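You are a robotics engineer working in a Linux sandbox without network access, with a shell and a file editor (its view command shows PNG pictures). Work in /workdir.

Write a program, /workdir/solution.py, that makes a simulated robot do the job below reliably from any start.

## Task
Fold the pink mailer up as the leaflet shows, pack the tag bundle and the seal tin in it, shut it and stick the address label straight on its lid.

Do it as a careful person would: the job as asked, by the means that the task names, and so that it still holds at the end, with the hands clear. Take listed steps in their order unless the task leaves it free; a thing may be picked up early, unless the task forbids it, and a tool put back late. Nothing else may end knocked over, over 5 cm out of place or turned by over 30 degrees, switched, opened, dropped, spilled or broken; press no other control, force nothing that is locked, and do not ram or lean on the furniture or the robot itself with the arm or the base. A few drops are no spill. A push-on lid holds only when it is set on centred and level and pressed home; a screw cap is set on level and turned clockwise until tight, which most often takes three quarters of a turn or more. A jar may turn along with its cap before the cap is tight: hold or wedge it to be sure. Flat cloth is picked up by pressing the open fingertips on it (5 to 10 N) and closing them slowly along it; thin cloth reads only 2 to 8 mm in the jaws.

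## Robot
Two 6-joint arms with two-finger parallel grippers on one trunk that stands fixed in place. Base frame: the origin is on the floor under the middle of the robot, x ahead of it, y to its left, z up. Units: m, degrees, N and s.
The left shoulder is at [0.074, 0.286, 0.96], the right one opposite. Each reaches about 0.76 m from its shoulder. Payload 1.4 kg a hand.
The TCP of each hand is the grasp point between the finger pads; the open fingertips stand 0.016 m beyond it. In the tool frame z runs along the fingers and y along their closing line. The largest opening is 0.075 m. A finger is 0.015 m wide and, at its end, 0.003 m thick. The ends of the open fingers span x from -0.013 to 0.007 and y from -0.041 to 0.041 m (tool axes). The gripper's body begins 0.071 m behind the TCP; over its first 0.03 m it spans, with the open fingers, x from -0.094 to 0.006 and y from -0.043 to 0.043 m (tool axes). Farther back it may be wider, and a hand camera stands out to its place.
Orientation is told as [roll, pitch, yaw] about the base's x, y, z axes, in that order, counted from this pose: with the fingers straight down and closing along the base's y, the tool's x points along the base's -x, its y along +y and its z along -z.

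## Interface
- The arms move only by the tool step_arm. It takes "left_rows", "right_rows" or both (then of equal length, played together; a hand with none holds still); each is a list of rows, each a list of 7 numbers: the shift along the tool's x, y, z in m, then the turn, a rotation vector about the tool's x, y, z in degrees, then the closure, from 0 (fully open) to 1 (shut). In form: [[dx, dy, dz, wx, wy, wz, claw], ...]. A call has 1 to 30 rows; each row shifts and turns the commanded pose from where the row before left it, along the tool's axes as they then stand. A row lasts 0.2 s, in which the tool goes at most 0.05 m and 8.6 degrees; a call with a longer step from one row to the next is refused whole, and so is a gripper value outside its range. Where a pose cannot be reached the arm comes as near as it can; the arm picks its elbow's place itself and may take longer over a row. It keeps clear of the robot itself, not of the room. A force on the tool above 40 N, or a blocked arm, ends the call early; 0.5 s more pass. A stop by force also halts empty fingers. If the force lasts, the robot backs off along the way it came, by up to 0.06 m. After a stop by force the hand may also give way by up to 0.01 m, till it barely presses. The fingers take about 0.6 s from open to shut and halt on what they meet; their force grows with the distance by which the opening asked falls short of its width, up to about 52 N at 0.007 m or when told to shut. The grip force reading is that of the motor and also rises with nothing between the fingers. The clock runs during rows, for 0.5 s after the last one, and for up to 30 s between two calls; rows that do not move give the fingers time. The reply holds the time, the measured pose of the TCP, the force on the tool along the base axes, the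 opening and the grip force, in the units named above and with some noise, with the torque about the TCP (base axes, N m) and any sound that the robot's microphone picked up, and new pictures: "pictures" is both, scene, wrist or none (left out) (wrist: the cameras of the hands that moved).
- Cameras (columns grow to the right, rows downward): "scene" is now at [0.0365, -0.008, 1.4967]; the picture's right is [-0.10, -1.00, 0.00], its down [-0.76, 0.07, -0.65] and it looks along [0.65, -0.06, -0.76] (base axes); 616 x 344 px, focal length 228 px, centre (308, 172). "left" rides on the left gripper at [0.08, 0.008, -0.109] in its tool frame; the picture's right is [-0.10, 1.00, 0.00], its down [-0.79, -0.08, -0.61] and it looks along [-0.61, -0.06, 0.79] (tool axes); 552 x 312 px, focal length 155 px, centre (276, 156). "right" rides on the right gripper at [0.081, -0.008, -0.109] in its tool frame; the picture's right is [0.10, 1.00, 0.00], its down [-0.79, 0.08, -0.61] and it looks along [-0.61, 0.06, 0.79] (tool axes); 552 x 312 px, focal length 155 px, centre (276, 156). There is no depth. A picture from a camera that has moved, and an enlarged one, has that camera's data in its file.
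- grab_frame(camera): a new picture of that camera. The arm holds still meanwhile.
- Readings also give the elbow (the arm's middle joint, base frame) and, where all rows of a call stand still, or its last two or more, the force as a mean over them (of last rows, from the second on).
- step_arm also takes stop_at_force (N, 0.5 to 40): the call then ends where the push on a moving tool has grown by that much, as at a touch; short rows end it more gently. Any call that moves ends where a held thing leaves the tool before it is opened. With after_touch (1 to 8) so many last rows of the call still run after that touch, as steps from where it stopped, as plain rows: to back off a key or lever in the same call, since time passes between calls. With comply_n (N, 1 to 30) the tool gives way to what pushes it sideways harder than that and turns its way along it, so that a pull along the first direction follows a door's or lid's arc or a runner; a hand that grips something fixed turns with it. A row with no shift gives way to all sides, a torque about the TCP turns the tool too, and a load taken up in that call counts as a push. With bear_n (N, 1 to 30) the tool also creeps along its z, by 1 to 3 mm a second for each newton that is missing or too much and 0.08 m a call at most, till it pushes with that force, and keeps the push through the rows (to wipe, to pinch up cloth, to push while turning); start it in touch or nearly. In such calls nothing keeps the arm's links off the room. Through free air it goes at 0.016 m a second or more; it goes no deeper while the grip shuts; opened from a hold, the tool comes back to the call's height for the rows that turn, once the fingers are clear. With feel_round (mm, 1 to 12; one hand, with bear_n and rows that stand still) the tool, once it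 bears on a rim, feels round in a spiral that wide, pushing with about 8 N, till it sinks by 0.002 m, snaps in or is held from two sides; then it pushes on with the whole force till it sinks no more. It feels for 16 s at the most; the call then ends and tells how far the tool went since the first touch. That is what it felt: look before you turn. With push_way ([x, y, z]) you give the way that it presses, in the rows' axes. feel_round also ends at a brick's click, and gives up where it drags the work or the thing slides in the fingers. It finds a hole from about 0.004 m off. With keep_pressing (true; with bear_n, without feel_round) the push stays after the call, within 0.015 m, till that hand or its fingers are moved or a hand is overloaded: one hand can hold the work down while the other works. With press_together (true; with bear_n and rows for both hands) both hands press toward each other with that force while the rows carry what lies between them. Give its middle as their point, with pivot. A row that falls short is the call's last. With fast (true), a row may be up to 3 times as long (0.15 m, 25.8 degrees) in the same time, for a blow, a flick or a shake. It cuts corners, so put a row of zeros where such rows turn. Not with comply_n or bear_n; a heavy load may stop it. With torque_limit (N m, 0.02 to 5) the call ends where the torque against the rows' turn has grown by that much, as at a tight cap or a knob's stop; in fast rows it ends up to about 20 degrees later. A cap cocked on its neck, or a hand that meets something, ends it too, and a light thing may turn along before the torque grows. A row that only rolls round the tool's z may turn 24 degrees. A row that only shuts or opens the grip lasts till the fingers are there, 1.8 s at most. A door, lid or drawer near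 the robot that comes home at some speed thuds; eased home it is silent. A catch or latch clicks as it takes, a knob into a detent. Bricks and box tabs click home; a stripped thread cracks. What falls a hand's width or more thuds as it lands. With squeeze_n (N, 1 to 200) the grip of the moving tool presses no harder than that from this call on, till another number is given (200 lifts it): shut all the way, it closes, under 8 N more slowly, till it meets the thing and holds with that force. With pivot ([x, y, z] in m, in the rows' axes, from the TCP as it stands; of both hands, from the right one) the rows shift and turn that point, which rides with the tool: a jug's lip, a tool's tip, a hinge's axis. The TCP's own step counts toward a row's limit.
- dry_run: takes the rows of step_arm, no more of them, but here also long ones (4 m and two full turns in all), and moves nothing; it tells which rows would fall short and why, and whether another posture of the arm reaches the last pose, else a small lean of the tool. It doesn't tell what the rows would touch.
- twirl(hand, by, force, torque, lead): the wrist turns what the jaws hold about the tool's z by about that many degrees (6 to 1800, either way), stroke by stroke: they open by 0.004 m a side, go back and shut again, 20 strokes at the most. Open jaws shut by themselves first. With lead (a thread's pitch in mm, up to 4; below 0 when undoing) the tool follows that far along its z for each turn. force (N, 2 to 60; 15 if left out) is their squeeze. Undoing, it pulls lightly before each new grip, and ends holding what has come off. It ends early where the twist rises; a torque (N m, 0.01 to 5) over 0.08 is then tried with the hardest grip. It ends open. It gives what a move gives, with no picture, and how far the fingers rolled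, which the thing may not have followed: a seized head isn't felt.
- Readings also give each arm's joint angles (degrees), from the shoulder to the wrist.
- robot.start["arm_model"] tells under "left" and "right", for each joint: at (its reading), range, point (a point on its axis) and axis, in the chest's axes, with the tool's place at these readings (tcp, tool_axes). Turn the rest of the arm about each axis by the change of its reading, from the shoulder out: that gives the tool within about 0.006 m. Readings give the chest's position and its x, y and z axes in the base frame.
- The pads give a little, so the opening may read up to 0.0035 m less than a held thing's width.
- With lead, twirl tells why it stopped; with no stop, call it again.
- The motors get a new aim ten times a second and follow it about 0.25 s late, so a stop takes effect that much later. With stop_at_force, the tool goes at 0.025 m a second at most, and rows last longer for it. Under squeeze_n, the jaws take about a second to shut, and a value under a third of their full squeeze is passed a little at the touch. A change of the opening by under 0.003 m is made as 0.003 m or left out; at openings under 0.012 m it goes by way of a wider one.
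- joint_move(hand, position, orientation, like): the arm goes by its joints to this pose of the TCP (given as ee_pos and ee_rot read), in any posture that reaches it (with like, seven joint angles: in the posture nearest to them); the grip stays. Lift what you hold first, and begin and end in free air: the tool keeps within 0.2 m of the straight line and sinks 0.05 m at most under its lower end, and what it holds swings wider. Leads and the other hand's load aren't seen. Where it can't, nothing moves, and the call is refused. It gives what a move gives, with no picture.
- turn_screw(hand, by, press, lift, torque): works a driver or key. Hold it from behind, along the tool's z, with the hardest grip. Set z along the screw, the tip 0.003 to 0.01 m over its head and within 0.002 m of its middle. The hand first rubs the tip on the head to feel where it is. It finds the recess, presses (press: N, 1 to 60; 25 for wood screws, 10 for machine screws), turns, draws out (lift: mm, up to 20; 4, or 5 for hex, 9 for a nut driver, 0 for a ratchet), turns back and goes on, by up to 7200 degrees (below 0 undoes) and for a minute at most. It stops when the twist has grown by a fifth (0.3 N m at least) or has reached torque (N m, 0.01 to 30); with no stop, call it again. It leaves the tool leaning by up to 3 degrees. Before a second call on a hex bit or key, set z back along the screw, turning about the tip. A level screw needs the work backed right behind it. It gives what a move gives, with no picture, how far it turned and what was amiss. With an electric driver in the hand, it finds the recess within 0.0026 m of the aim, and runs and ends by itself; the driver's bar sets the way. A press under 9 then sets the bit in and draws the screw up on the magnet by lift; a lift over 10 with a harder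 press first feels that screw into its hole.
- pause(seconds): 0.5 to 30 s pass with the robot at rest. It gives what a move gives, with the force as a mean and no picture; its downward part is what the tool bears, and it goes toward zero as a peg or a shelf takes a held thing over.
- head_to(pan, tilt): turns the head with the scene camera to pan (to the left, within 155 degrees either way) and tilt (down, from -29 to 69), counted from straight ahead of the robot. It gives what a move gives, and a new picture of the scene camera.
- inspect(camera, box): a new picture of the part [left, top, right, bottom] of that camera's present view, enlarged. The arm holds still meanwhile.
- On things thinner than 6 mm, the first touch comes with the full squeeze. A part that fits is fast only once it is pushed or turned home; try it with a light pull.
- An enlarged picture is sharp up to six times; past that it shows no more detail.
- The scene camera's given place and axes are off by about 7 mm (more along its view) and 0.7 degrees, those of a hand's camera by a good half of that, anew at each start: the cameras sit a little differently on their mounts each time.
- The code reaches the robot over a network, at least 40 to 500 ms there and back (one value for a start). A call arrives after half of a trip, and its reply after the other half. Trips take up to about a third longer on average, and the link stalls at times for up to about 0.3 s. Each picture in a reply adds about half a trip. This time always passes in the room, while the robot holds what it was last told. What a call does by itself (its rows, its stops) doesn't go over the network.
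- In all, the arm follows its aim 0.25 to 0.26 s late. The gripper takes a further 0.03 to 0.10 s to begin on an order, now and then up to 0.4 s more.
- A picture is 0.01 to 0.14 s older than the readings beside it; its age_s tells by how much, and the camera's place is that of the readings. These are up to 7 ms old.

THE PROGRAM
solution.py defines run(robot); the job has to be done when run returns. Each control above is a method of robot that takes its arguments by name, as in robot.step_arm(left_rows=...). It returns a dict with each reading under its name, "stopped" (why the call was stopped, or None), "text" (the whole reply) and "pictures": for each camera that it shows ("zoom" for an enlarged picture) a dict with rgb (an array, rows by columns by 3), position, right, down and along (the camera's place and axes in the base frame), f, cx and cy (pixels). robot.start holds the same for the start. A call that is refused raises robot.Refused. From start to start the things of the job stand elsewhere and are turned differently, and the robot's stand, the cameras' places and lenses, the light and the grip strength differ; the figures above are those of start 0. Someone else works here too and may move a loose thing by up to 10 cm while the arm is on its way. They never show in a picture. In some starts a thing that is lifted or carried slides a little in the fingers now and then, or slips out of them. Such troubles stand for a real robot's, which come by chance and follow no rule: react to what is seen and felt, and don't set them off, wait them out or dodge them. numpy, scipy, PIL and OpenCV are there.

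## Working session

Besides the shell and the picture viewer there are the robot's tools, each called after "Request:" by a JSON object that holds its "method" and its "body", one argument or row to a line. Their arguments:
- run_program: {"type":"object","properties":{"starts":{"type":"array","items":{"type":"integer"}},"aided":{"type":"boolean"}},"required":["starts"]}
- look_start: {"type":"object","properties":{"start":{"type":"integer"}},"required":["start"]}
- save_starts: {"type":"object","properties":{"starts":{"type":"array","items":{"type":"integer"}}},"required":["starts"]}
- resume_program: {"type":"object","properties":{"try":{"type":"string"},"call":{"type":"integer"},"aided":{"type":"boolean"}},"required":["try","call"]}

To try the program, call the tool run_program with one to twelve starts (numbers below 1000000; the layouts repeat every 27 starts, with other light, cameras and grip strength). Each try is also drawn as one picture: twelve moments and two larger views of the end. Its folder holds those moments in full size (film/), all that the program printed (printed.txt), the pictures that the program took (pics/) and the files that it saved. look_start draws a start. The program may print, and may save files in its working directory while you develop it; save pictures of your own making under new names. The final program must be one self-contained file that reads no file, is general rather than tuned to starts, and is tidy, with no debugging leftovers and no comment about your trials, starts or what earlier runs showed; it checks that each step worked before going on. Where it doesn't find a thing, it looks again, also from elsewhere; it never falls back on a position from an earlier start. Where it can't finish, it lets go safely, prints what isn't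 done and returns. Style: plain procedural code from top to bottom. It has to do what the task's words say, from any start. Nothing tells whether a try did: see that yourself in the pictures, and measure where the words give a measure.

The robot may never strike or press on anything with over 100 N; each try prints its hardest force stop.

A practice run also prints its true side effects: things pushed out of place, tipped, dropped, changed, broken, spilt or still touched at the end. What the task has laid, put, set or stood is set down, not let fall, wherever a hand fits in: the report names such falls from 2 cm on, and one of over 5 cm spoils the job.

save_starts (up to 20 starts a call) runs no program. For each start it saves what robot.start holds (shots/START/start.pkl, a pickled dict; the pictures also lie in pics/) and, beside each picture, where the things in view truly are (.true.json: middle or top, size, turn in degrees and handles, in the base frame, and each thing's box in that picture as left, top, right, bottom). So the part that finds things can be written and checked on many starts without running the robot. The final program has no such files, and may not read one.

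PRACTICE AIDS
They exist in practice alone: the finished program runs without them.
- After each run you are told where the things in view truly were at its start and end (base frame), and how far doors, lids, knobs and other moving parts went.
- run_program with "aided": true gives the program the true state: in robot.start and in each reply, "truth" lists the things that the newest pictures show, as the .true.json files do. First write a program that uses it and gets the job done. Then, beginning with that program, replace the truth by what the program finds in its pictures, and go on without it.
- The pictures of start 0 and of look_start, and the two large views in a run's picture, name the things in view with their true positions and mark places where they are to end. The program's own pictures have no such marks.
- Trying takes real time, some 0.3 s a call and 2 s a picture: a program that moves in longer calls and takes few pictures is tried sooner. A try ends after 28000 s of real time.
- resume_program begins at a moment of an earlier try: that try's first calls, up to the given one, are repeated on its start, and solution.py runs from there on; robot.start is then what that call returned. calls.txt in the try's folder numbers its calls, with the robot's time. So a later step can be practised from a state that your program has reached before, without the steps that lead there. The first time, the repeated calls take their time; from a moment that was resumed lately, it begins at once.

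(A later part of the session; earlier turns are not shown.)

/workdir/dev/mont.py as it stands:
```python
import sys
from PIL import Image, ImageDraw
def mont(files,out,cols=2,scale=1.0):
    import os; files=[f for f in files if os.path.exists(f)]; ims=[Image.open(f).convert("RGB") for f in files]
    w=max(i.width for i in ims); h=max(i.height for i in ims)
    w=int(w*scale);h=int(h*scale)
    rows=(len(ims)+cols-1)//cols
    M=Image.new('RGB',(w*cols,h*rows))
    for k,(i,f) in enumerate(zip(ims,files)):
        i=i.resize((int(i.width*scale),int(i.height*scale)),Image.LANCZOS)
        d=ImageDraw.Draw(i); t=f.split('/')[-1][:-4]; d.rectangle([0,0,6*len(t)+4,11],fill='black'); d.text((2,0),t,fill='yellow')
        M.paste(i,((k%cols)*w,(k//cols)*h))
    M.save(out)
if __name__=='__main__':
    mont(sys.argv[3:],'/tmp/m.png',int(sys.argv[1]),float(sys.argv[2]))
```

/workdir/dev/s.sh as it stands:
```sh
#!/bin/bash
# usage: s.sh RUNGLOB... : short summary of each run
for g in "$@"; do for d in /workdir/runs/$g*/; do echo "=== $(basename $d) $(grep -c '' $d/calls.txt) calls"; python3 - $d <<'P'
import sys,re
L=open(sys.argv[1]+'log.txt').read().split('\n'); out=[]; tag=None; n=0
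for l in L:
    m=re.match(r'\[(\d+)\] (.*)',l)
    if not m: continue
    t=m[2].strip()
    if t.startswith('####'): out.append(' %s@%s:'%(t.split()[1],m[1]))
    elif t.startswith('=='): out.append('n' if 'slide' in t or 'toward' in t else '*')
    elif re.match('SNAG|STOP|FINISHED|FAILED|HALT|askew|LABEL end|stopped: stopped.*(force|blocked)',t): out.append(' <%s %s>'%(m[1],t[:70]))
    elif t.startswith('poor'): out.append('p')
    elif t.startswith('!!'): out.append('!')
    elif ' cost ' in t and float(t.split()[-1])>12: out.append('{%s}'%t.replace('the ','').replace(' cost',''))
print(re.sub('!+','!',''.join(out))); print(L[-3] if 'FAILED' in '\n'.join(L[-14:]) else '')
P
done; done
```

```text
truly, at the start (base frame, m): pink mailer middle [0.342, 0.173, 0.751], turned -91.0 degrees; tag bundle middle [0.515, -0.269, 0.768], turned 47.0 degrees; pink mailer inside top [0.346, 0.173, 0.752], turned -91.0 degrees; seal tin middle [0.571, -0.322, 0.767], turned 47.0 degrees; address label middle [0.448, -0.208, 0.834], turned 47.0 degrees; pink mailer right outer wall middle [0.34, 0.058, 0.751], turned to 0.0 degrees (shut 90.0, open 0.0); pink mailer right front ear middle [0.256, 0.067, 0.751], turned to -0.0 degrees (shut 90.0, open 0.0); pink mailer right wall top middle [0.339, 0.027, 0.751], turned to 0.0 degrees (shut 90.0, open 0.0); pink mailer front wall middle [0.257, 0.175, 0.751], turned to -0.0 degrees (shut 90.0, open 0.0); pink mailer right inner wall middle [0.338, -0.004, 0.751], turned to 0.0 degrees (shut 90.0, open 0.0); pink mailer right back ear middle [0.423, 0.063, 0.751], turned to 0.0 degrees (shut 90.0, open 0.0); pink mailer back wall middle [0.427, 0.171, 0.751], turned to -0.0 degrees (shut 90.0, open 0.0); pink mailer left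 outer wall middle [0.344, 0.288, 0.751], turned to -0.0 degrees (shut 90.0, open 0.0); pink mailer left front ear middle [0.261, 0.283, 0.751], turned to -0.0 degrees (shut 90.0, open 0.0); pink mailer right lid wing middle [0.511, 0.07, 0.751], turned to 0.0 degrees (shut 90.0, open 0.0); pink mailer lid middle [0.511, 0.17, 0.751], turned to 0.0 degrees (shut 90.0, open 0.0)
truly, at the end (base frame, m): pink mailer middle [0.45, 0.107, 0.751], turned 175.0 degrees; tag bundle middle [0.484, 0.092, 0.761], turned -90.0 degrees; pink mailer inside top [0.45, 0.103, 0.752], turned 175.0 degrees; seal tin middle [0.436, 0.1, 0.76], turned 34.0 degrees; address label middle [0.427, 0.11, 0.808], turned -3.0 degrees; label feeder middle [0.419, -0.18, 0.796], turned 47.0 degrees; pink mailer right front ear middle [0.37, 0.146, 0.779], turned to 89.5 degrees (shut 90.0, open 0.0); pink mailer right wall top middle [0.367, 0.115, 0.809], turned to 90.9 degrees (shut 90.0, open 0.0); swap goods board middle [0.482, -0.239, 0.754], turned 47.0 degrees; pink mailer front wall middle [0.456, 0.163, 0.78], turned to 89.5 degrees (shut 90.0, open 0.0); pink mailer tuck flap middle [0.455, 0.161, 0.779], turned to 88.3 degrees (shut 90.0, open 0.0); pink mailer right lid wing middle [0.374, 0.114, 0.785], turned to 92.0 degrees (shut 90.0, open 0.0); pink mailer right outer wall middle [0.365, 0.115, 0.78], turned to 89.5 degrees (shut 90.0, open 0.0); pink mailer right inner wall middle [0.37, 0.114, 0.78], turned to 88.4 degrees (shut 90.0, open 0.0)
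truly, parts that move: pink mailer right outer wall turns from 90 (shut) to 0 (open) degrees: 0 at the start, -0.1 to 90.5 on the way, 89.5 at the end; pink mailer right front ear turns from 90 (shut) to 0 (open) degrees: -0 at the start, -0 to 150.6 on the way, 89.5 at the end; pink mailer right wall top turns from 90 (shut) to 0 (open) degrees: 0 at the start, -0.2 to 104.2 on the way, 90.9 at the end; pink mailer front wall turns from 90 (shut) to 0 (open) degrees: -0 at the start, -6.6 to 91.5 on the way, 89.5 at the end; pink mailer right inner wall turns from 90 (shut) to 0 (open) degrees: 0 at the start, 0 to 94 on the way, 88.4 at the end; pink mailer right back ear turns from 90 (shut) to 0 (open) degrees: 0 at the start, -15.1 to 150.9 on the way, 89.5 at the end; pink mailer back wall turns from 90 (shut) to 0 (open) degrees: -0 at the start, -1.1 to 147.8 on the way, 90.9 at the end; pink mailer left outer wall turns from 90 (shut) to 0 (open) degrees: -0 at the start, -0.2 to 90.5 on the way, 89.6 at the end

start 71: the program ran to its end; ended at 1729 s after 727 calls; force stops 0; side effects: none; picture: runs/097_start71/film.png
truly, at the start (base frame, m): pink mailer middle [0.377, 0.166, 0.751], turned -164.0 degrees; tag bundle middle [0.535, -0.347, 0.768], turned -12.0 degrees; pink mailer inside top [0.378, 0.162, 0.752], turned -164.0 degrees; seal tin middle [0.519, -0.422, 0.767], turned -12.0 degrees; address label middle [0.554, -0.258, 0.834], turned -12.0 degrees; pink mailer right back ear middle [0.295, 0.057, 0.751], turned to 0.0 degrees (shut 90.0, open 0.0); pink mailer right outer wall middle [0.266, 0.135, 0.751], turned to -0.0 degrees (shut 90.0, open 0.0); pink mailer right wall top middle [0.236, 0.127, 0.751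], turned to -0.0 degrees (shut 90.0, open 0.0); pink mailer right inner wall middle [0.206, 0.118, 0.751], turned to -0.0 degrees (shut 90.0, open 0.0); pink mailer right lid wing middle [0.327, -0.025, 0.751], turned to 0.0 degrees (shut 90.0, open 0.0); pink mailer back wall middle [0.4, 0.084, 0.751], turned to -0.0 degrees (shut 90.0, open 0.0); pink mailer right front ear middle [0.25, 0.217, 0.751], turned to -0.0 degrees (shut 90.0, open 0.0); pink mailer lid middle [0.422, 0.003, 0.751], turned to 0.0 degrees (shut 90.0, open 0.0); pink mailer front wall middle [0.354, 0.247, 0.751], turned to 0.0 degrees (shut 90.0, open 0.0); pink mailer tuck flap middle [0.444, -0.074, 0.751], turned to -0.0 degrees (shut 90.0, open 0.0); pink mailer left back ear middle [0.503, 0.115, 0.751], turned to 0.0 degrees (shut 90.0, open 0.0)
truly, at the end (base frame, m): pink mailer middle [0.405, 0.111, 0.751], turned 178.0 degrees; tag bundle middle [0.436, 0.096, 0.761], turned -87.0 degrees; pink mailer inside top [0.405, 0.107, 0.752], turned 178.0 degrees; seal tin middle [0.384, 0.108, 0.76], turned -12.0 degrees; address label middle [0.389, 0.113, 0.808], turned -3.0 degrees; pink mailer front wall middle [0.407, 0.167, 0.78], turned to 89.5 degrees (shut 90.0, open 0.0); pink mailer right front ear middle [0.323, 0.145, 0.779], turned to 89.5 degrees (shut 90.0, open 0.0); pink mailer tuck flap middle [0.407, 0.165, 0.779], turned to 88.3 degrees (shut 90.0, open 0.0); pink mailer right wall top middle [0.321, 0.114, 0.809], turned to 87.7 degrees (shut 90.0, open 0.0); swap goods board middle [0.544, -0.303, 0.754], turned -12.0 degrees; mailer leaflet middle [0.675, 0.526, 0.883], turned -101.0 degrees; pink mailer right lid wing middle [0.327, 0.114, 0.785], turned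 to 88.8 degrees (shut 90.0, open 0.0); pink mailer right outer wall middle [0.319, 0.114, 0.78], turned to 89.5 degrees (shut 90.0, open 0.0); pink mailer right inner wall middle [0.324, 0.114, 0.781], turned to 91.8 degrees (shut 90.0, open 0.0); pink mailer lid middle [0.405, 0.111, 0.807], turned to 91.2 degrees (shut 90.0, open 0.0)
truly, parts that move: pink mailer right back ear turns from 90 (shut) to 0 (open) degrees: 0 at the start, -12.5 to 150.8 on the way, 89.5 at the end; pink mailer right outer wall turns from 90 (shut) to 0 (open) degrees: -0 at the start, -0.1 to 90.5 on the way, 89.5 at the end; pink mailer right wall top turns from 90 (shut) to 0 (open) degrees: -0 at the start, -0.2 to 104.4 on the way, 87.7 at the end; pink mailer right inner wall turns from 90 (shut) to 0 (open) degrees: -0 at the start, -0 to 104.4 on the way, 91.8 at the end; pink mailer right lid wing turns from 90 (shut) to 0 (open) degrees: 0 at the start, 0 to 150.8 on the way, 88.8 at the end; pink mailer back wall turns from 90 (shut) to 0 (open) degrees: -0 at the start, -1.1 to 146.6 on the way, 90.9 at the end; pink mailer right front ear turns from 90 (shut) to 0 (open) degrees: -0 at the start, -0 to 146.4 on the way, 89.5 at the end; pink mailer lid turns from 90 (shut) to 0 (open) degrees: 0 at the start, -37.4 to 91.5 on the way, 91.2 at the end

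start 75: the program ran to its end; ended at 1128 s after 506 calls; force stops 0; side effects: none; picture: runs/097_start75/film.png
truly, at the start (base frame, m): pink mailer middle [0.441, 0.218, 0.751], turned -87.0 degrees; tag bundle middle [0.645, -0.075, 0.768], turned 109.0 degrees; pink mailer inside top [0.445, 0.218, 0.752], turned -87.0 degrees; seal tin middle [0.718, -0.05, 0.767], turned 109.0 degrees; address label middle [0.559, -0.104, 0.834], turned 109.0 degrees; pink mailer front wall middle [0.357, 0.214, 0.751], turned to -0.0 degrees (shut 90.0, open 0.0); pink mailer left front ear middle [0.353, 0.322, 0.751], turned to -0.0 degrees (shut 90.0, open 0.0); pink mailer right front ear middle [0.363, 0.106, 0.751], turned to -0.0 degrees (shut 90.0, open 0.0); pink mailer left outer wall middle [0.436, 0.333, 0.751], turned to 0.0 degrees (shut 90.0, open 0.0); pink mailer right outer wall middle [0.447, 0.103, 0.751], turned to 0.0 degrees (shut 90.0, open 0.0); pink mailer left wall top middle [0.435, 0.364, 0.751], turned to 0.0 degrees (shut 90.0, open 0.0); pink mailer right wall top middle [0.448, 0.072, 0.751], turned to 0.0 degrees (shut 90.0, open 0.0); pink mailer back wall middle [0.526, 0.222, 0.751], turned to -0.0 degrees (shut 90.0, open 0.0); pink mailer left inner wall middle [0.433, 0.395, 0.751], turned to 0.0 degrees (shut 90.0, open 0.0); pink mailer right inner wall middle [0.45, 0.041, 0.751], turned to 0.0 degrees (shut 90.0, open 0.0); pink mailer left back ear middle [0.52, 0.33, 0.751], turned to 0.0 degrees (shut 90.0, open 0.0)
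truly, at the end (base frame, m): pink mailer middle [0.407, 0.142, 0.751], turned -90.0 degrees; tag bundle middle [0.647, -0.076, 0.768], turned 111.0 degrees; pink mailer inside top [0.411, 0.142, 0.752], turned -90.0 degrees; seal tin middle [0.718, -0.05, 0.767], turned 109.0 degrees; address label middle [0.559, -0.104, 0.834], turned 109.0 degrees; pink mailer left lid wing middle [0.472, 0.24, 0.865], turned to 16.3 degrees (shut 90.0, open 0.0); pink mailer left wall top middle [0.407, 0.225, 0.809], turned to 90.4 degrees (shut 90.0, open 0.0); pink mailer left outer wall middle [0.407, 0.228, 0.78], turned to 89.6 degrees (shut 90.0, open 0.0); pink mailer left inner wall middle [0.407, 0.223, 0.78], turned to 90.0 degrees (shut 90.0, open 0.0); pink mailer lid middle [0.478, 0.142, 0.862], turned to -14.3 degrees (shut 90.0, open 0.0); pink mailer front wall middle [0.351, 0.141, 0.78], turned to 89.5 degrees (shut 90.0, open 0.0); pink mailer back wall middle [0.464, 0.142, 0.78], turned to 89.6 degrees (shut 90.0, open 0.0)
truly, parts that move: pink mailer front wall turns from 90 (shut) to 0 (open) degrees: -0 at the start, -7.4 to 91.1 on the way, 89.5 at the end; pink mailer left front ear turns from 90 (shut) to 0 (open) degrees: -0 at the start, -0 to 159.4 on the way, 89.5 at the end; pink mailer right front ear turns from 90 (shut) to 0 (open) degrees: -0 at the start, -0 to 143.4 on the way, 89.5 at the end; pink mailer left outer wall turns from 90 (shut) to 0 (open) degrees: 0 at the start, -0.1 to 90.5 on the way, 89.6 at the end; pink mailer right outer wall turns from 90 (shut) to 0 (open) degrees: 0 at the start, -0.1 to 90.5 on the way, 89.6 at the end; pink mailer left wall top turns from 90 (shut) to 0 (open) degrees: 0 at the start, 0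 to 103.3 on the way, 90.4 at the end; pink mailer right wall top turns from 90 (shut) to 0 (open) degrees: 0 at the start, -0.1 to 104.4 on the way, 89.6 at the end; pink mailer back wall turns from 90 (shut) to 0 (open) degrees: -0 at the start, -1.1 to 149.6 on the way, 89.6 at the end
While trying to pack the tag bundle: the tag bundle could not be lined up.
While trying to pack the tag bundle: lost sight of the tag bundle.
While trying to pack the tag bundle: lost sight of the tag bundle.
While trying to pack the tag bundle: lost sight of the tag bundle.

start 76: the program ran to its end; ended at 1553 s after 763 calls; force stops 0; side effects: none; picture: runs/097_start76/film.png
truly, at the start (base frame, m): pink mailer middle [0.442, 0.269, 0.751], turned -21.0 degrees; tag bundle middle [0.648, -0.17, 0.768], turned 20.0 degrees; pink mailer inside top [0.443, 0.273, 0.752], turned -21.0 degrees; seal tin middle [0.675, -0.242, 0.767], turned 20.0 degrees; address label middle [0.617, -0.085, 0.834], turned 20.0 degrees; pink mailer left front ear middle [0.311, 0.23, 0.751], turned to -0.0 degrees (shut 90.0, open 0.0); pink mailer front wall middle [0.412, 0.19, 0.751], turned to 0.0 degrees (shut 90.0, open 0.0); pink mailer left outer wall middle [0.335, 0.31, 0.751], turned to -0.0 degrees (shut 90.0, open 0.0); pink mailer left wall top middle [0.305, 0.321, 0.751], turned to -0.0 degrees (shut 90.0, open 0.0); pink mailer left inner wall middle [0.277, 0.332, 0.751], turned to -0.0 degrees (shut 90.0, open 0.0); pink mailer right front ear middle [0.513, 0.152, 0.751], turned to -0.0 degrees (shut 90.0, open 0.0); pink mailer left back ear middle [0.371, 0.386, 0.751], turned to 0.0 degrees (shut 90.0, open 0.0); pink mailer back wall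 middle [0.472, 0.348, 0.751], turned to -0.0 degrees (shut 90.0, open 0.0); pink mailer right outer wall middle [0.549, 0.228, 0.751], turned to -0.0 degrees (shut 90.0, open 0.0); pink mailer right wall top middle [0.578, 0.216, 0.751], turned to 0.0 degrees (shut 90.0, open 0.0); pink mailer right inner wall middle [0.607, 0.205, 0.751], turned to 0.0 degrees (shut 90.0, open 0.0)
truly, at the end (base frame, m): pink mailer middle [0.367, 0.18, 0.751], turned -178.0 degrees; pink mailer inside top [0.367, 0.176, 0.752], turned -178.0 degrees; address label middle [0.348, 0.182, 0.808], turned 5.0 degrees; pink mailer front wall middle [0.365, 0.236, 0.78], turned to 89.7 degrees (shut 90.0, open 0.0); pink mailer tuck flap middle [0.365, 0.234, 0.779], turned to 88.1 degrees (shut 90.0, open 0.0); pink mailer right front ear middle [0.282, 0.209, 0.779], turned to 89.5 degrees (shut 90.0, open 0.0); pink mailer right wall top middle [0.283, 0.177, 0.809], turned to 88.2 degrees (shut 90.0, open 0.0); pink mailer right lid wing middle [0.289, 0.178, 0.785], turned to 90.1 degrees (shut 90.0, open 0.0); pink mailer lid middle [0.367, 0.18, 0.807], turned to 91.4 degrees (shut 90.0, open 0.0); pink mailer right outer wall middle [0.281, 0.177, 0.78], turned to 89.6 degrees (shut 90.0, open 0.0); pink mailer right inner wall middle [0.286, 0.177, 0.781], turned to 91.7 degrees (shut 90.0, open 0.0); pink mailer left front ear middle [0.449, 0.214, 0.779], turned to 89.5 degrees (shut 90.0, open 0.0); pink mailer right back ear middle [0.284, 0.146, 0.778], turned to 89.5 degrees (shut 90.0, open 0.0); pink mailer left wall top middle [0.45, 0.183, 0.809], turned to 90.9 degrees (shut 90.0, open 0.0); pink mailer left lid wing middle [0.443, 0.183, 0.785], turned to 93.4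 degrees (shut 90.0, open 0.0); pink mailer left inner wall middle [0.448, 0.183, 0.78], turned to 88.9 degrees (shut 90.0, open 0.0)
truly, parts that move: pink mailer left front ear turns from 90 (shut) to 0 (open) degrees: -0 at the start, -0 to 151.6 on the way, 89.5 at the end; pink mailer front wall turns from 90 (shut) to 0 (open) degrees: 0 at the start, -7.6 to 91.5 on the way, 89.7 at the end; pink mailer left outer wall turns from 90 (shut) to 0 (open) degrees: -0 at the start, -0.2 to 90.5 on the way, 89.6 at the end; pink mailer left wall top turns from 90 (shut) to 0 (open) degrees: -0 at the start, -0 to 103.8 on the way, 90.9 at the end; pink mailer left inner wall turns from 90 (shut) to 0 (open) degrees: -0 at the start, -0 to 95 on the way, 88.9 at the end; pink mailer right front ear turns from 90 (shut) to 0 (open) degrees: -0 at the start, -0 to 151.8 on the way, 89.5 at the end; pink mailer left back ear turns from 90 (shut) to 0 (open) degrees: 0 at the start, -27.6 to 151.8 on the way, 89.5 at the end; pink mailer back wall turns from 90 (shut) to 0 (open) degrees: -0 at the start, -1.9 to 152.6 on the way, 90.7 at the end

start 78: the program ran to its end; ended at 1471 s after 645 calls; force stops 1, the hardest at 40 N; side effects: none; picture: runs/097_start78/film.png
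truly, at the start (base frame, m): pink mailer middle [0.443, 0.227, 0.751], turned -105.0 degrees; tag bundle middle [0.67, -0.143, 0.768], turned 163.0 degrees; pink mailer inside top [0.447, 0.226, 0.752], turned -105.0 degrees; seal tin middle [0.693, -0.069, 0.767], turned 163.0 degrees; address label middle [0.644, -0.229, 0.834], turned 163.0 degrees; pink mailer right front ear middle [0.336, 0.143, 0.751], turned to -0.0 degrees (shut 90.0, open 0.0); pink mailer front wall middle [0.362, 0.248, 0.751], turned to -0.0 degrees (shut 90.0, open 0.0); pink mailer right outer wall middle [0.415, 0.115, 0.751], turned to -0.0 degrees (shut 90.0, open 0.0); pink mailer right wall top middle [0.407, 0.085, 0.751], turned to 0.0 degrees (shut 90.0, open 0.0); pink mailer right inner wall middle [0.399, 0.055, 0.751], turned to 0.0 degrees (shut 90.0, open 0.0); pink mailer right back ear middle [0.497, 0.101, 0.751], turned to 0.0 degrees (shut 90.0, open 0.0); pink mailer left front ear middle [0.39, 0.352, 0.751], turned to -0.0 degrees (shut 90.0, open 0.0); pink mailer back wall middle [0.526, 0.205, 0.751], turned to -0.0 degrees (shut 90.0, open 0.0); pink mailer left outer wall middle [0.472, 0.338, 0.751], turned to -0.0 degrees (shut 90.0, open 0.0); pink mailer left wall top middle [0.48, 0.368, 0.751], turned to 0.0 degrees (shut 90.0, open 0.0); pink mailer right lid wing middle [0.584, 0.088, 0.751], turned to 0.0 degrees (shut 90.0, open 0.0)
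truly, at the end (base frame, m): pink mailer middle [0.424, 0.178, 0.751], turned -86.0 degrees; tag bundle middle [0.67, -0.143, 0.768], turned 163.0 degrees; pink mailer inside top [0.428, 0.179, 0.752], turned -86.0 degrees; seal tin middle [0.693, -0.069, 0.767], turned 163.0 degrees; address label middle [0.644, -0.229, 0.834], turned 163.0 degrees; pink mailer left wall top middle [0.415, 0.301, 0.798], turned to 42.3 degrees (shut 90.0, open 0.0); pink mailer left inner wall middle [0.417, 0.274, 0.812], turned to 64.1 degrees (shut 90.0, open 0.0); pink mailer left front ear middle [0.366, 0.259, 0.788], turned to 86.4 degrees (shut 90.0, open 0.0); pink mailer left lid wing middle [0.479, 0.282, 0.865], turned to 12.1 degrees (shut 90.0, open 0.0); pink mailer left outer wall middle [0.416, 0.282, 0.774], turned to 50.6 degrees (shut 90.0, open 0.0); pink mailer left back ear middle [0.452, 0.265, 0.781], turned to 88.4 degrees (shut 90.0, open 0.0); pink mailer tuck flap middle [0.498, 0.184, 0.944], turned to 0.1 degrees (shut 90.0, open 0.0); pink mailer front wall middle [0.351, 0.173, 0.774], turned to 53.7 degrees (shut 90.0, open 0.0); pink mailer lid middle [0.491, 0.183, 0.863], turned to 1.1 degrees (shut 90.0, open 0.0)
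truly, parts that move: pink mailer right front ear turns from 90 (shut) to 0 (open) degrees: -0 at the start, -1 to 142.7 on the way, 83 at the end; pink mailer front wall turns from 90 (shut) to 0 (open) degrees: -0 at the start, -8.2 to 90.8 on the way, 53.7 at the end; pink mailer right outer wall turns from 90 (shut) to 0 (open) degrees: -0 at the start, -0.5 to 5.2 on the way, 0.4 at the end; pink mailer right wall top turns from 90 (shut) to 0 (open) degrees: 0 at the start, -0.2 to 5.1 on the way, -0 at the end; pink mailer right inner wall turns from 90 (shut) to 0 (open) degrees: 0 at the start, -0.1 to 4.9 on the way, 0.1 at the end; pink mailer right back ear turns from 90 (shut) to 0 (open) degrees: 0 at the start, -16.8 to 142.1 on the way, 82.6 at the end; pink mailer left front ear turns from 90 (shut) to 0 (open) degrees: -0 at the start, -0 to 147.3 on the way, 86.4 at the end; pink mailer back wall turns from 90 (shut) to 0 (open) degrees: -0 at the start, -0.9 to 148.1 on the way, 83.8 at the end
While trying to raise the back wall: the arms were stopped: stopped in row 4 (right hand): the force on the tool passed its limit at 40 N (the readings are from after the stop); the commanded pose is now the measured one.

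start 80: the program ran to its end; ended at 999 s after 482 calls; force stops 0; side effects: none; picture: runs/097_start80/film.png
truly, at the start (base frame, m): pink mailer middle [0.504, 0.099, 0.751], turned 4.0 degrees; tag bundle middle [0.648, -0.276, 0.768], turned 87.0 degrees; pink mailer inside top [0.504, 0.103, 0.752], turned 4.0 degrees; seal tin middle [0.725, -0.28, 0.767], turned 87.0 degrees; address label middle [0.558, -0.27, 0.834], turned 87.0 degrees; pink mailer left inner wall middle [0.327, 0.087, 0.751], turned to -0.0 degrees (shut 90.0, open 0.0); pink mailer left wall top middle [0.358, 0.089, 0.751], turned to -0.0 degrees (shut 90.0, open 0.0); pink mailer left outer wall middle [0.389, 0.091, 0.751], turned to -0.0 degrees (shut 90.0, open 0.0); pink mailer left front ear middle [0.402, 0.008, 0.751], turned to -0.0 degrees (shut 90.0, open 0.0); pink mailer left back ear middle [0.39, 0.175, 0.751], turned to 0.0 degrees (shut 90.0, open 0.0); pink mailer left lid wing middle [0.393, 0.262, 0.751], turned to 0.0 degrees (shut 90.0, open 0.0); pink mailer front wall middle [0.51, 0.015, 0.751], turned to 0.0 degrees (shut 90.0, open 0.0); pink mailer back wall middle [0.498, 0.184, 0.751], turned to -0.0 degrees (shut 90.0, open 0.0); pink mailer lid middle [0.492, 0.268, 0.751], turned to 0.0 degrees (shut 90.0, open 0.0); label feeder middle [0.518, -0.268, 0.796], turned 87.0 degrees; pink mailer tuck flap middle [0.486, 0.348, 0.751], turned to -0.0 degrees (shut 90.0, open 0.0)
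truly, at the end (base frame, m): pink mailer middle [0.395, 0.153, 0.751], turned -83.0 degrees; tag bundle middle [0.648, -0.276, 0.768], turned 87.0 degrees; pink mailer inside top [0.399, 0.154, 0.752], turned -83.0 degrees; seal tin middle [0.725, -0.28, 0.767], turned 87.0 degrees; address label middle [0.558, -0.27, 0.834], turned 87.0 degrees; pink mailer left lid wing middle [0.451, 0.26, 0.864], turned to 7.6 degrees (shut 90.0, open 0.0); pink mailer left wall top middle [0.384, 0.236, 0.809], turned to 88.2 degrees (shut 90.0, open 0.0); pink mailer left front ear middle [0.352, 0.232, 0.779], turned to 89.5 degrees (shut 90.0, open 0.0); pink mailer left outer wall middle [0.383, 0.238, 0.78], turned to 89.6 degrees (shut 90.0, open 0.0); pink mailer left inner wall middle [0.384, 0.234, 0.781], turned to 92.2 degrees (shut 90.0, open 0.0); pink mailer left back ear middle [0.415, 0.24, 0.779], turned to 89.5 degrees (shut 90.0, open 0.0); pink mailer tuck flap middle [0.488, 0.165, 0.939], turned to 0.1 degrees (shut 90.0, open 0.0); label feeder middle [0.518, -0.268, 0.796], turned 87.0 degrees; pink mailer lid middle [0.466, 0.163, 0.862], turned to -14.6 degrees (shut 90.0, open 0.0); pink mailer front wall middle [0.339, 0.146, 0.78], turned to 89.0 degrees (shut 90.0, open 0.0); pink mailer back wall middle [0.451, 0.161, 0.78], turned to 88.9 degrees (shut 90.0, open 0.0)
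truly, parts that move: pink mailer left inner wall turns from 90 (shut) to 0 (open) degrees: -0 at the start, -0 to 93.2 on the way, 92.2 at the end; pink mailer left wall top turns from 90 (shut) to 0 (open) degrees: -0 at the start, -0 to 102.6 on the way, 88.2 at the end; pink mailer left outer wall turns from 90 (shut) to 0 (open) degrees: -0 at the start, -0 to 90.5 on the way, 89.6 at the end; pink mailer left front ear turns from 90 (shut) to 0 (open) degrees: -0 at the start, -0 to 149.8 on the way, 89.5 at the end; pink mailer left back ear turns from 90 (shut) to 0 (open) degrees: 0 at the start, -18.2 to 159.1 on the way, 89.5 at the end; pink mailer left lid wing turns from 90 (shut) to 0 (open) degrees: 0 at the start, 0 to 24.2 on the way, 7.6 at the end; pink mailer front wall turns from 90 (shut) to 0 (open) degrees: 0 at the start, -4.8 to 89 on the way, 89 at the end; pink mailer back wall turns from 90 (shut) to 0 (open) degrees: -0 at the start, -1.8 to 148.6 on the way, 88.9 at the end
While trying to pack the tag bundle: lost sight of the tag bundle.
While trying to pack the tag bundle: lost sight of the tag bundle.
While trying to pack the tag bundle: lost sight of the tag bundle.
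While trying to pack the tag bundle: lost sight of the tag bundle.
```

```bash
cd /workdir; dev/s.sh 097 | sed -E 's/ [a-z]+@[0-9]+:\*?( |$)/ /g; s/\{hold mailer (1|2)[0-9.]+\}//g; s/\^+//g' | cut -c1-620; grep -h 'LABEL end' runs/097*/log.txt; grep -h 'label off\|\] left ' runs/097*/log.txt
```

```text
=== 097_start56 746 calls
 back@75:*nnnnn half@170:*! over@205:* bright@224:*{prop back wall 13.1} bleft@241:*{prop back wall 26.4}** fright@310:* lleft@347: sleft@347:* sright@398:*** tag@469:**p{pack tag bundle 21.0}pp sea@510:*pp wleft@540:*p wright@559:*p lid@577:***pp curl@628:*pp label@678:*n <744 askew 3.0143094316082397> <745 LABEL end [18. -2. 57.] yaw 1.0 tilt 2 [0.806, 0.81]> <745 FINISHED real=2383>

=== 097_start58 477 calls
 back@76:*nn front@153:* bright@192:* lean@232:* fleft@270:** sleft@299:* sright@349:* tag@404:**p <425 SNAG pack the tag bundle : lost sight of the tag bundle>p* <440 SNAG pack the tag bundle : lost sight of the tag bundle>p* <455 SNAG pack the tag bundle : lost sight of the tag bundle>p* <470 SNAG pack the tag bundle : lost sight of the tag bundle>p <476 FAILED         >
RuntimeError: could not pack the tag bundle
=== 097_start61 758 calls
 ready@0:n back@158:*n front@222:* over@241:*** bleft@304:* fright@343:* lleft@381: sleft@381:* sright@436:*pp tag@480:*{pack tag bundle 19.8}pp sea@510:*pp wleft@541:*p wright@560:*p*p lid@598:**p*ppp curl@648:*pp label@698:*pp press@739:p <756 askew 0.3145139085397659> <757 LABEL end [20. -1. 57.] yaw -1.0 tilt 2 [0.806, 0.81]> <757 FINISHED real=2339>

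=== 097_start65 202 calls
 <201 FAILED >
RuntimeError: could not measure the arms against the mailer
=== 097_start66 731 calls
 back@76:*nn <145 stopped: stopped in row 2 (left hand): the force on the tool passed it> <145 STOP []> <145 SNAG raise the back wall : the arms were stopped: stopped in row 2 (le>*! over@191:* <197 stopped: stopped in row 5 (right hand): the force on the tool passed i> <197 STOP []> <197 SNAG stand the back wall up : the arms were stopped: stopped in row 5 >* bleft@242:* lean@262:*{lean lid back 13.7}** fleft@329:* sleft@348:*{push back wall upright 14.1} sright@403:*** tag@473:**{pack tag bundle 12.1} wleft@543:* wright@561:*p lid@580:*** label@675:* <729 askew 4.519335220814355> <730 LABEL end [21.  2. 57.] ya

=== 097_start67 656 calls
 back@76:*nn front@149:* bright@183:* lean@219:***** fright@295:** lleft@343: sleft@343:**** <655 FAILED         >
RuntimeError: could not close the left side
=== 097_start69 672 calls
 back@76:*nn front@151:* bright@188:*{prop back wall 30.1} lean@226:* fleft@263:* sleft@283:* sright@336:*! tag@379:**{pack tag bundle 13.0} wleft@452:* wright@471:** lid@508:***p label@602:*n <670 askew 3.1317587114779712> <671 LABEL end [23. -1. 57.] yaw 2.0 tilt 2 [0.806, 0.81]> <671 FINISHED real=2238>

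=== 097_start71 727 calls
 back@76:*nnnnnn{tilt blank 26.6}! front@199:* bright@236:** lean@284:* fleft@320:* sleft@340:*{push back wall upright 17.0} sright@400:* tag@446:*{pack tag bundle 14.7} wleft@507:* wright@525:***p lid@572:***pp curl@620:*p label@669:*pp press@708:p <725 askew 0.11195483589236233> <726 LABEL end [16. -1. 57.] yaw -1.0 tilt 2 [0.806, 0.81]> <726 FINISHED real=2509>

=== 097_start75 506 calls
 back@76:*n front@139:* bright@177:* lean@216:* fleft@255:* sleft@274:* sright@326:* tag@372:**p{pack tag bundle 21.6}{pack tag bundle 40.8} <453 SNAG pack the tag bundle : the tag bundle could not be lined up>p* <469 SNAG pack the tag bundle : lost sight of the tag bundle>p* <484 SNAG pack the tag bundle : lost sight of the tag bundle>p* <499 SNAG pack the tag bundle : lost sight of the tag bundle>p <505 FAILED         >
RuntimeError: could not pack the tag bundle
=== 097_start76 763 calls
 ready@0:nnn back@181:*p front@232:* bright@270:* lean@307:* fright@326:** lleft@374: sleft@374:* sright@424:***pp tag@501:*{pack tag bundle 17.5}pp sea@532:*pp wleft@564:*p wright@583:*p lid@601:**p*ppp curl@653:*pp label@704:*pp press@744:p <761 askew 3.602733625844394> <762 LABEL end [19. -3. 57.] yaw 3.0 tilt 2 [0.806, 0.81]> <762 FINISHED real=2233>

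=== 097_start78 645 calls
 back@75:*nnpp half@132:*p** <172 stopped: stopped in row 4 (right hand): the force on the tool passed i> <172 STOP []> <172 SNAG raise the back wall : the arms were stopped: stopped in row 4 (ri>* over@216:* bright@234:*{prop back wall 15.3} lean@271:* fleft@309:** sleft@339:*p*p*p*p <644 FAILED         >
RuntimeError: could not close the left side
=== 097_start80 482 calls
 back@75:*n{push mailer 17.0}nnnnn front@197:* bright@235:*{prop back wall 16.1} lean@272:* fleft@309:* sleft@329:* sright@378:*pp <430 SNAG pack the tag bundle : lost sight of the tag bundle>p* <445 SNAG pack the tag bundle : lost sight of the tag bundle>p* <460 SNAG pack the tag bundle : lost sight of the tag bundle>p* <475 SNAG pack the tag bundle : lost sight of the tag bundle>p <481 FAILED         >
RuntimeError: could not pack the tag bundle
[745]   LABEL end [18. -2. 57.] yaw 1.0 tilt 2 [0.806, 0.81]
[757]   LABEL end [20. -1. 57.] yaw -1.0 tilt 2 [0.806, 0.81]
[730]   LABEL end [21.  2. 57.] yaw 4.0 tilt 2 [0.806, 0.81]
[671]   LABEL end [23. -1. 57.] yaw 2.0 tilt 2 [0.806, 0.81]
[726]   LABEL end [16. -1. 57.] yaw -1.0 tilt 2 [0.806, 0.81]
[762]   LABEL end [19. -3. 57.] yaw 3.0 tilt 2 [0.806, 0.81]
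[700] label off [-2. -5.  0.] [-0.27  -1.73  -2.475]
[709] left 0.7529254 [-0.011  0.014  0.   ]
[708] label off [ 24. -35.   0.] [ 4.185 -6.054 16.068]
[717] left 0.77677536 [0.003 0.017 0.   ]
[685] label off [-7. -5.  0.] [-2.552  0.224 -3.191]
[694] left 0.7227287 [-0.003  0.001  0.   ]
[624] label off [ -9. -15.   0.] [-1.033 -2.672 -6.416]
[633] left 0.7367657 [-0.012  0.015  0.   ]
[679] label off [-9. -6.  0.] [-1.737 -0.689 -4.034]
[688] left 0.7250874 [-0.013  0.005  0.   ]
[714] label off [-13. -12.   0.] [-3.85  -0.647 -6.525]
[723] left 0.7015423 [-0.005  0.006  0.   ]
```

```bash
cd /workdir; for s in 58 80 75; do echo "-- $s"; sed -n '/#### tag/,$p' runs/097_start$s/log.txt | grep -vE 'peek|SOUND|address|seal tin|look' | cut -c1-150 | head -$([ $s = 75 ] && echo 48 || echo 14); done; python3 dev/mont.py 3 0.9 $(ls runs/097_start58/v42[45]*sight.jpg | tail -1) $(ls runs/097_start80/v4[23][09]*sight.jpg | tail -1) $(ls runs/097_start75/v4[0-6]*sight.jpg | awk 'NR%4==0' | head -7)
```

```text
-- 58
[404] #### tag  t=873 real=1306
[405]   sight tag bundle [381. 235. 760.] 92 0.11 (array([ 635., -149.,  768.]), 81.0, 0)
[405] == pack the tag bundle
[405] == move the mailer into place
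[405] move the mailer cost 0.0
[409] grip left front [-0.025 -0.088  0.   ] opening 0.0014
[420]   sight tag bundle [ 637. -151.  768.] 82 1.13 (array([ 635., -149.,  768.]), 81.0, 0)
[420] direct 61.1
[420] relay 28.3
[420] shove 8.5 now 24.6
[425]   sight tag bundle [ 645. -152.  768.] 82 0.45 (array([ 635., -149.,  768.]), 81.0, 0)
[425] SNAG pack the tag bundle : lost sight of the tag bundle
[431]   sight tag bundle [386. 145. 760.] 70 0.06 (array([ 635., -149.,  768.]), 81.0, 0)
[431] == pack the tag bundle
-- 80
[420] #### tag  t=897 real=1315
[421]   sight tag bundle [364.  83. 760.] 21 0.05 (array([ 648., -276.,  768.]), 87.0, 0)
[421] == pack the tag bundle
[425]   sight tag bundle [ 637. -279.  768.] 84 0.99 (array([ 648., -276.,  768.]), 87.0, 0)
[425] direct 98.6
[425] relay 67.8
[425] shove 19.6 now 65.2
[430]   sight tag bundle [ 709. -407.  759.] 84 0.42 (array([ 648., -276.,  768.]), 87.0, 0)
[430] SNAG pack the tag bundle : lost sight of the tag bundle
[436]   sight tag bundle [365.  83. 760.] 21 0.05 (array([ 648., -276.,  768.]), 87.0, 0)
[436] == pack the tag bundle
[440]   sight tag bundle [ 637. -279.  768.] 84 1.00 (array([ 648., -276.,  768.]), 87.0, 0)
[440] direct 98.6
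[440] relay 67.8
-- 75
[372] #### tag  t=826 real=1249
[373]   sight tag bundle [367. 260. 760.] 114 0.22 (array([645., -75., 768.]), 109.0, 0)
[373] == pack the tag bundle
[373] == move the mailer into place
[373] move the mailer cost 0.0
[377] grip left front [-0.025 -0.088  0.   ] opening 0.0014
[388]   sight tag bundle [637. -69. 768.] 107 1.12 (array([645., -75., 768.]), 109.0, 0)
[388] direct 108.6
[388] relay inf
[388] shove 47.2 now 97.8
[393]   sight tag bundle [637. -69. 768.] 111 0.88 (array([645., -75., 768.]), 109.0, 0)
[400]     shove right lag [ 1  7 14] push 1.6
[403] route 103
[406]   sight tag bundle [637. -70. 768.] 116 1.09 (array([647., -76., 768.]), 111.0, 0)
[409]   sight tag bundle [644. -69. 768.] 111 0.71 (array([647., -76., 768.]), 111.0, 0)
[412]   sight tag bundle [636. -70. 768.] 115 0.50 (array([647., -76., 768.]), 111.0, 0)
[412]   sight tag bundle [550. -83. 768.] 108 0.58 (array([647., -76., 768.]), 111.0, 0)
[412]   sight tag bundle [550. -83. 768.] 108 0.58 (array([647., -76., 768.]), 111.0, 0)
[412]   sight tag bundle [442.  62. 759.] 88 1.63 (array([647., -76., 768.]), 111.0, 0)
[414]   sight tag bundle [560.  41. 768.] 6 1.03 (array([647., -76., 768.]), 111.0, 0)
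[414] direct 21.6
[414] pack the tag bundle cost 21.6
[419]   sight tag bundle [457. 177. 759.] 122 1.18 (array([647., -76., 768.]), 111.0, 0)
[419] direct 69.7
[419] relay 160.9
[419] shove 20.7 now 66.4
[425]   sight tag bundle [506. 247. 759.] 4 0.85 (array([647., -76., 768.]), 111.0, 0)
[425] direct 35.2
[425] relay 182.3
[425] shove 5.9 now 22.8
[425] route 186
[430]   sight tag bundle [423. 229. 759.] 6 1.16 (array([647., -76., 768.]), 111.0, 0)
[430] direct 8.8
[430] pack the tag bundle cost 8.8
[430] route 331
[436]   sight tag bundle [365. 235. 759.] 32 1.18 (array([647., -76., 768.]), 111.0, 0)
[436] direct 4.6
[436] pack the tag bundle cost 4.6
[436] route 117
[441]   sight tag bundle [457. 251. 759.] 92 1.41 (array([647., -76., 768.]), 111.0, 0)
[441] direct 40.8
[441] relay 93.7
[441] shove 6.5 now 6.5
[441] pack the tag bundle cost 40.8
[447]   sight tag bundle [420. 316. 759.] 88 1.19 (array([647., -76., 768.]), 111.0, 0)
[447] direct 5.7
[447] pack the tag bundle cost 5.7
[453]   sight tag bundle [438. 238. 759.] 103 1.08 (array([647., -76., 768.]), 111.0, 0)
```

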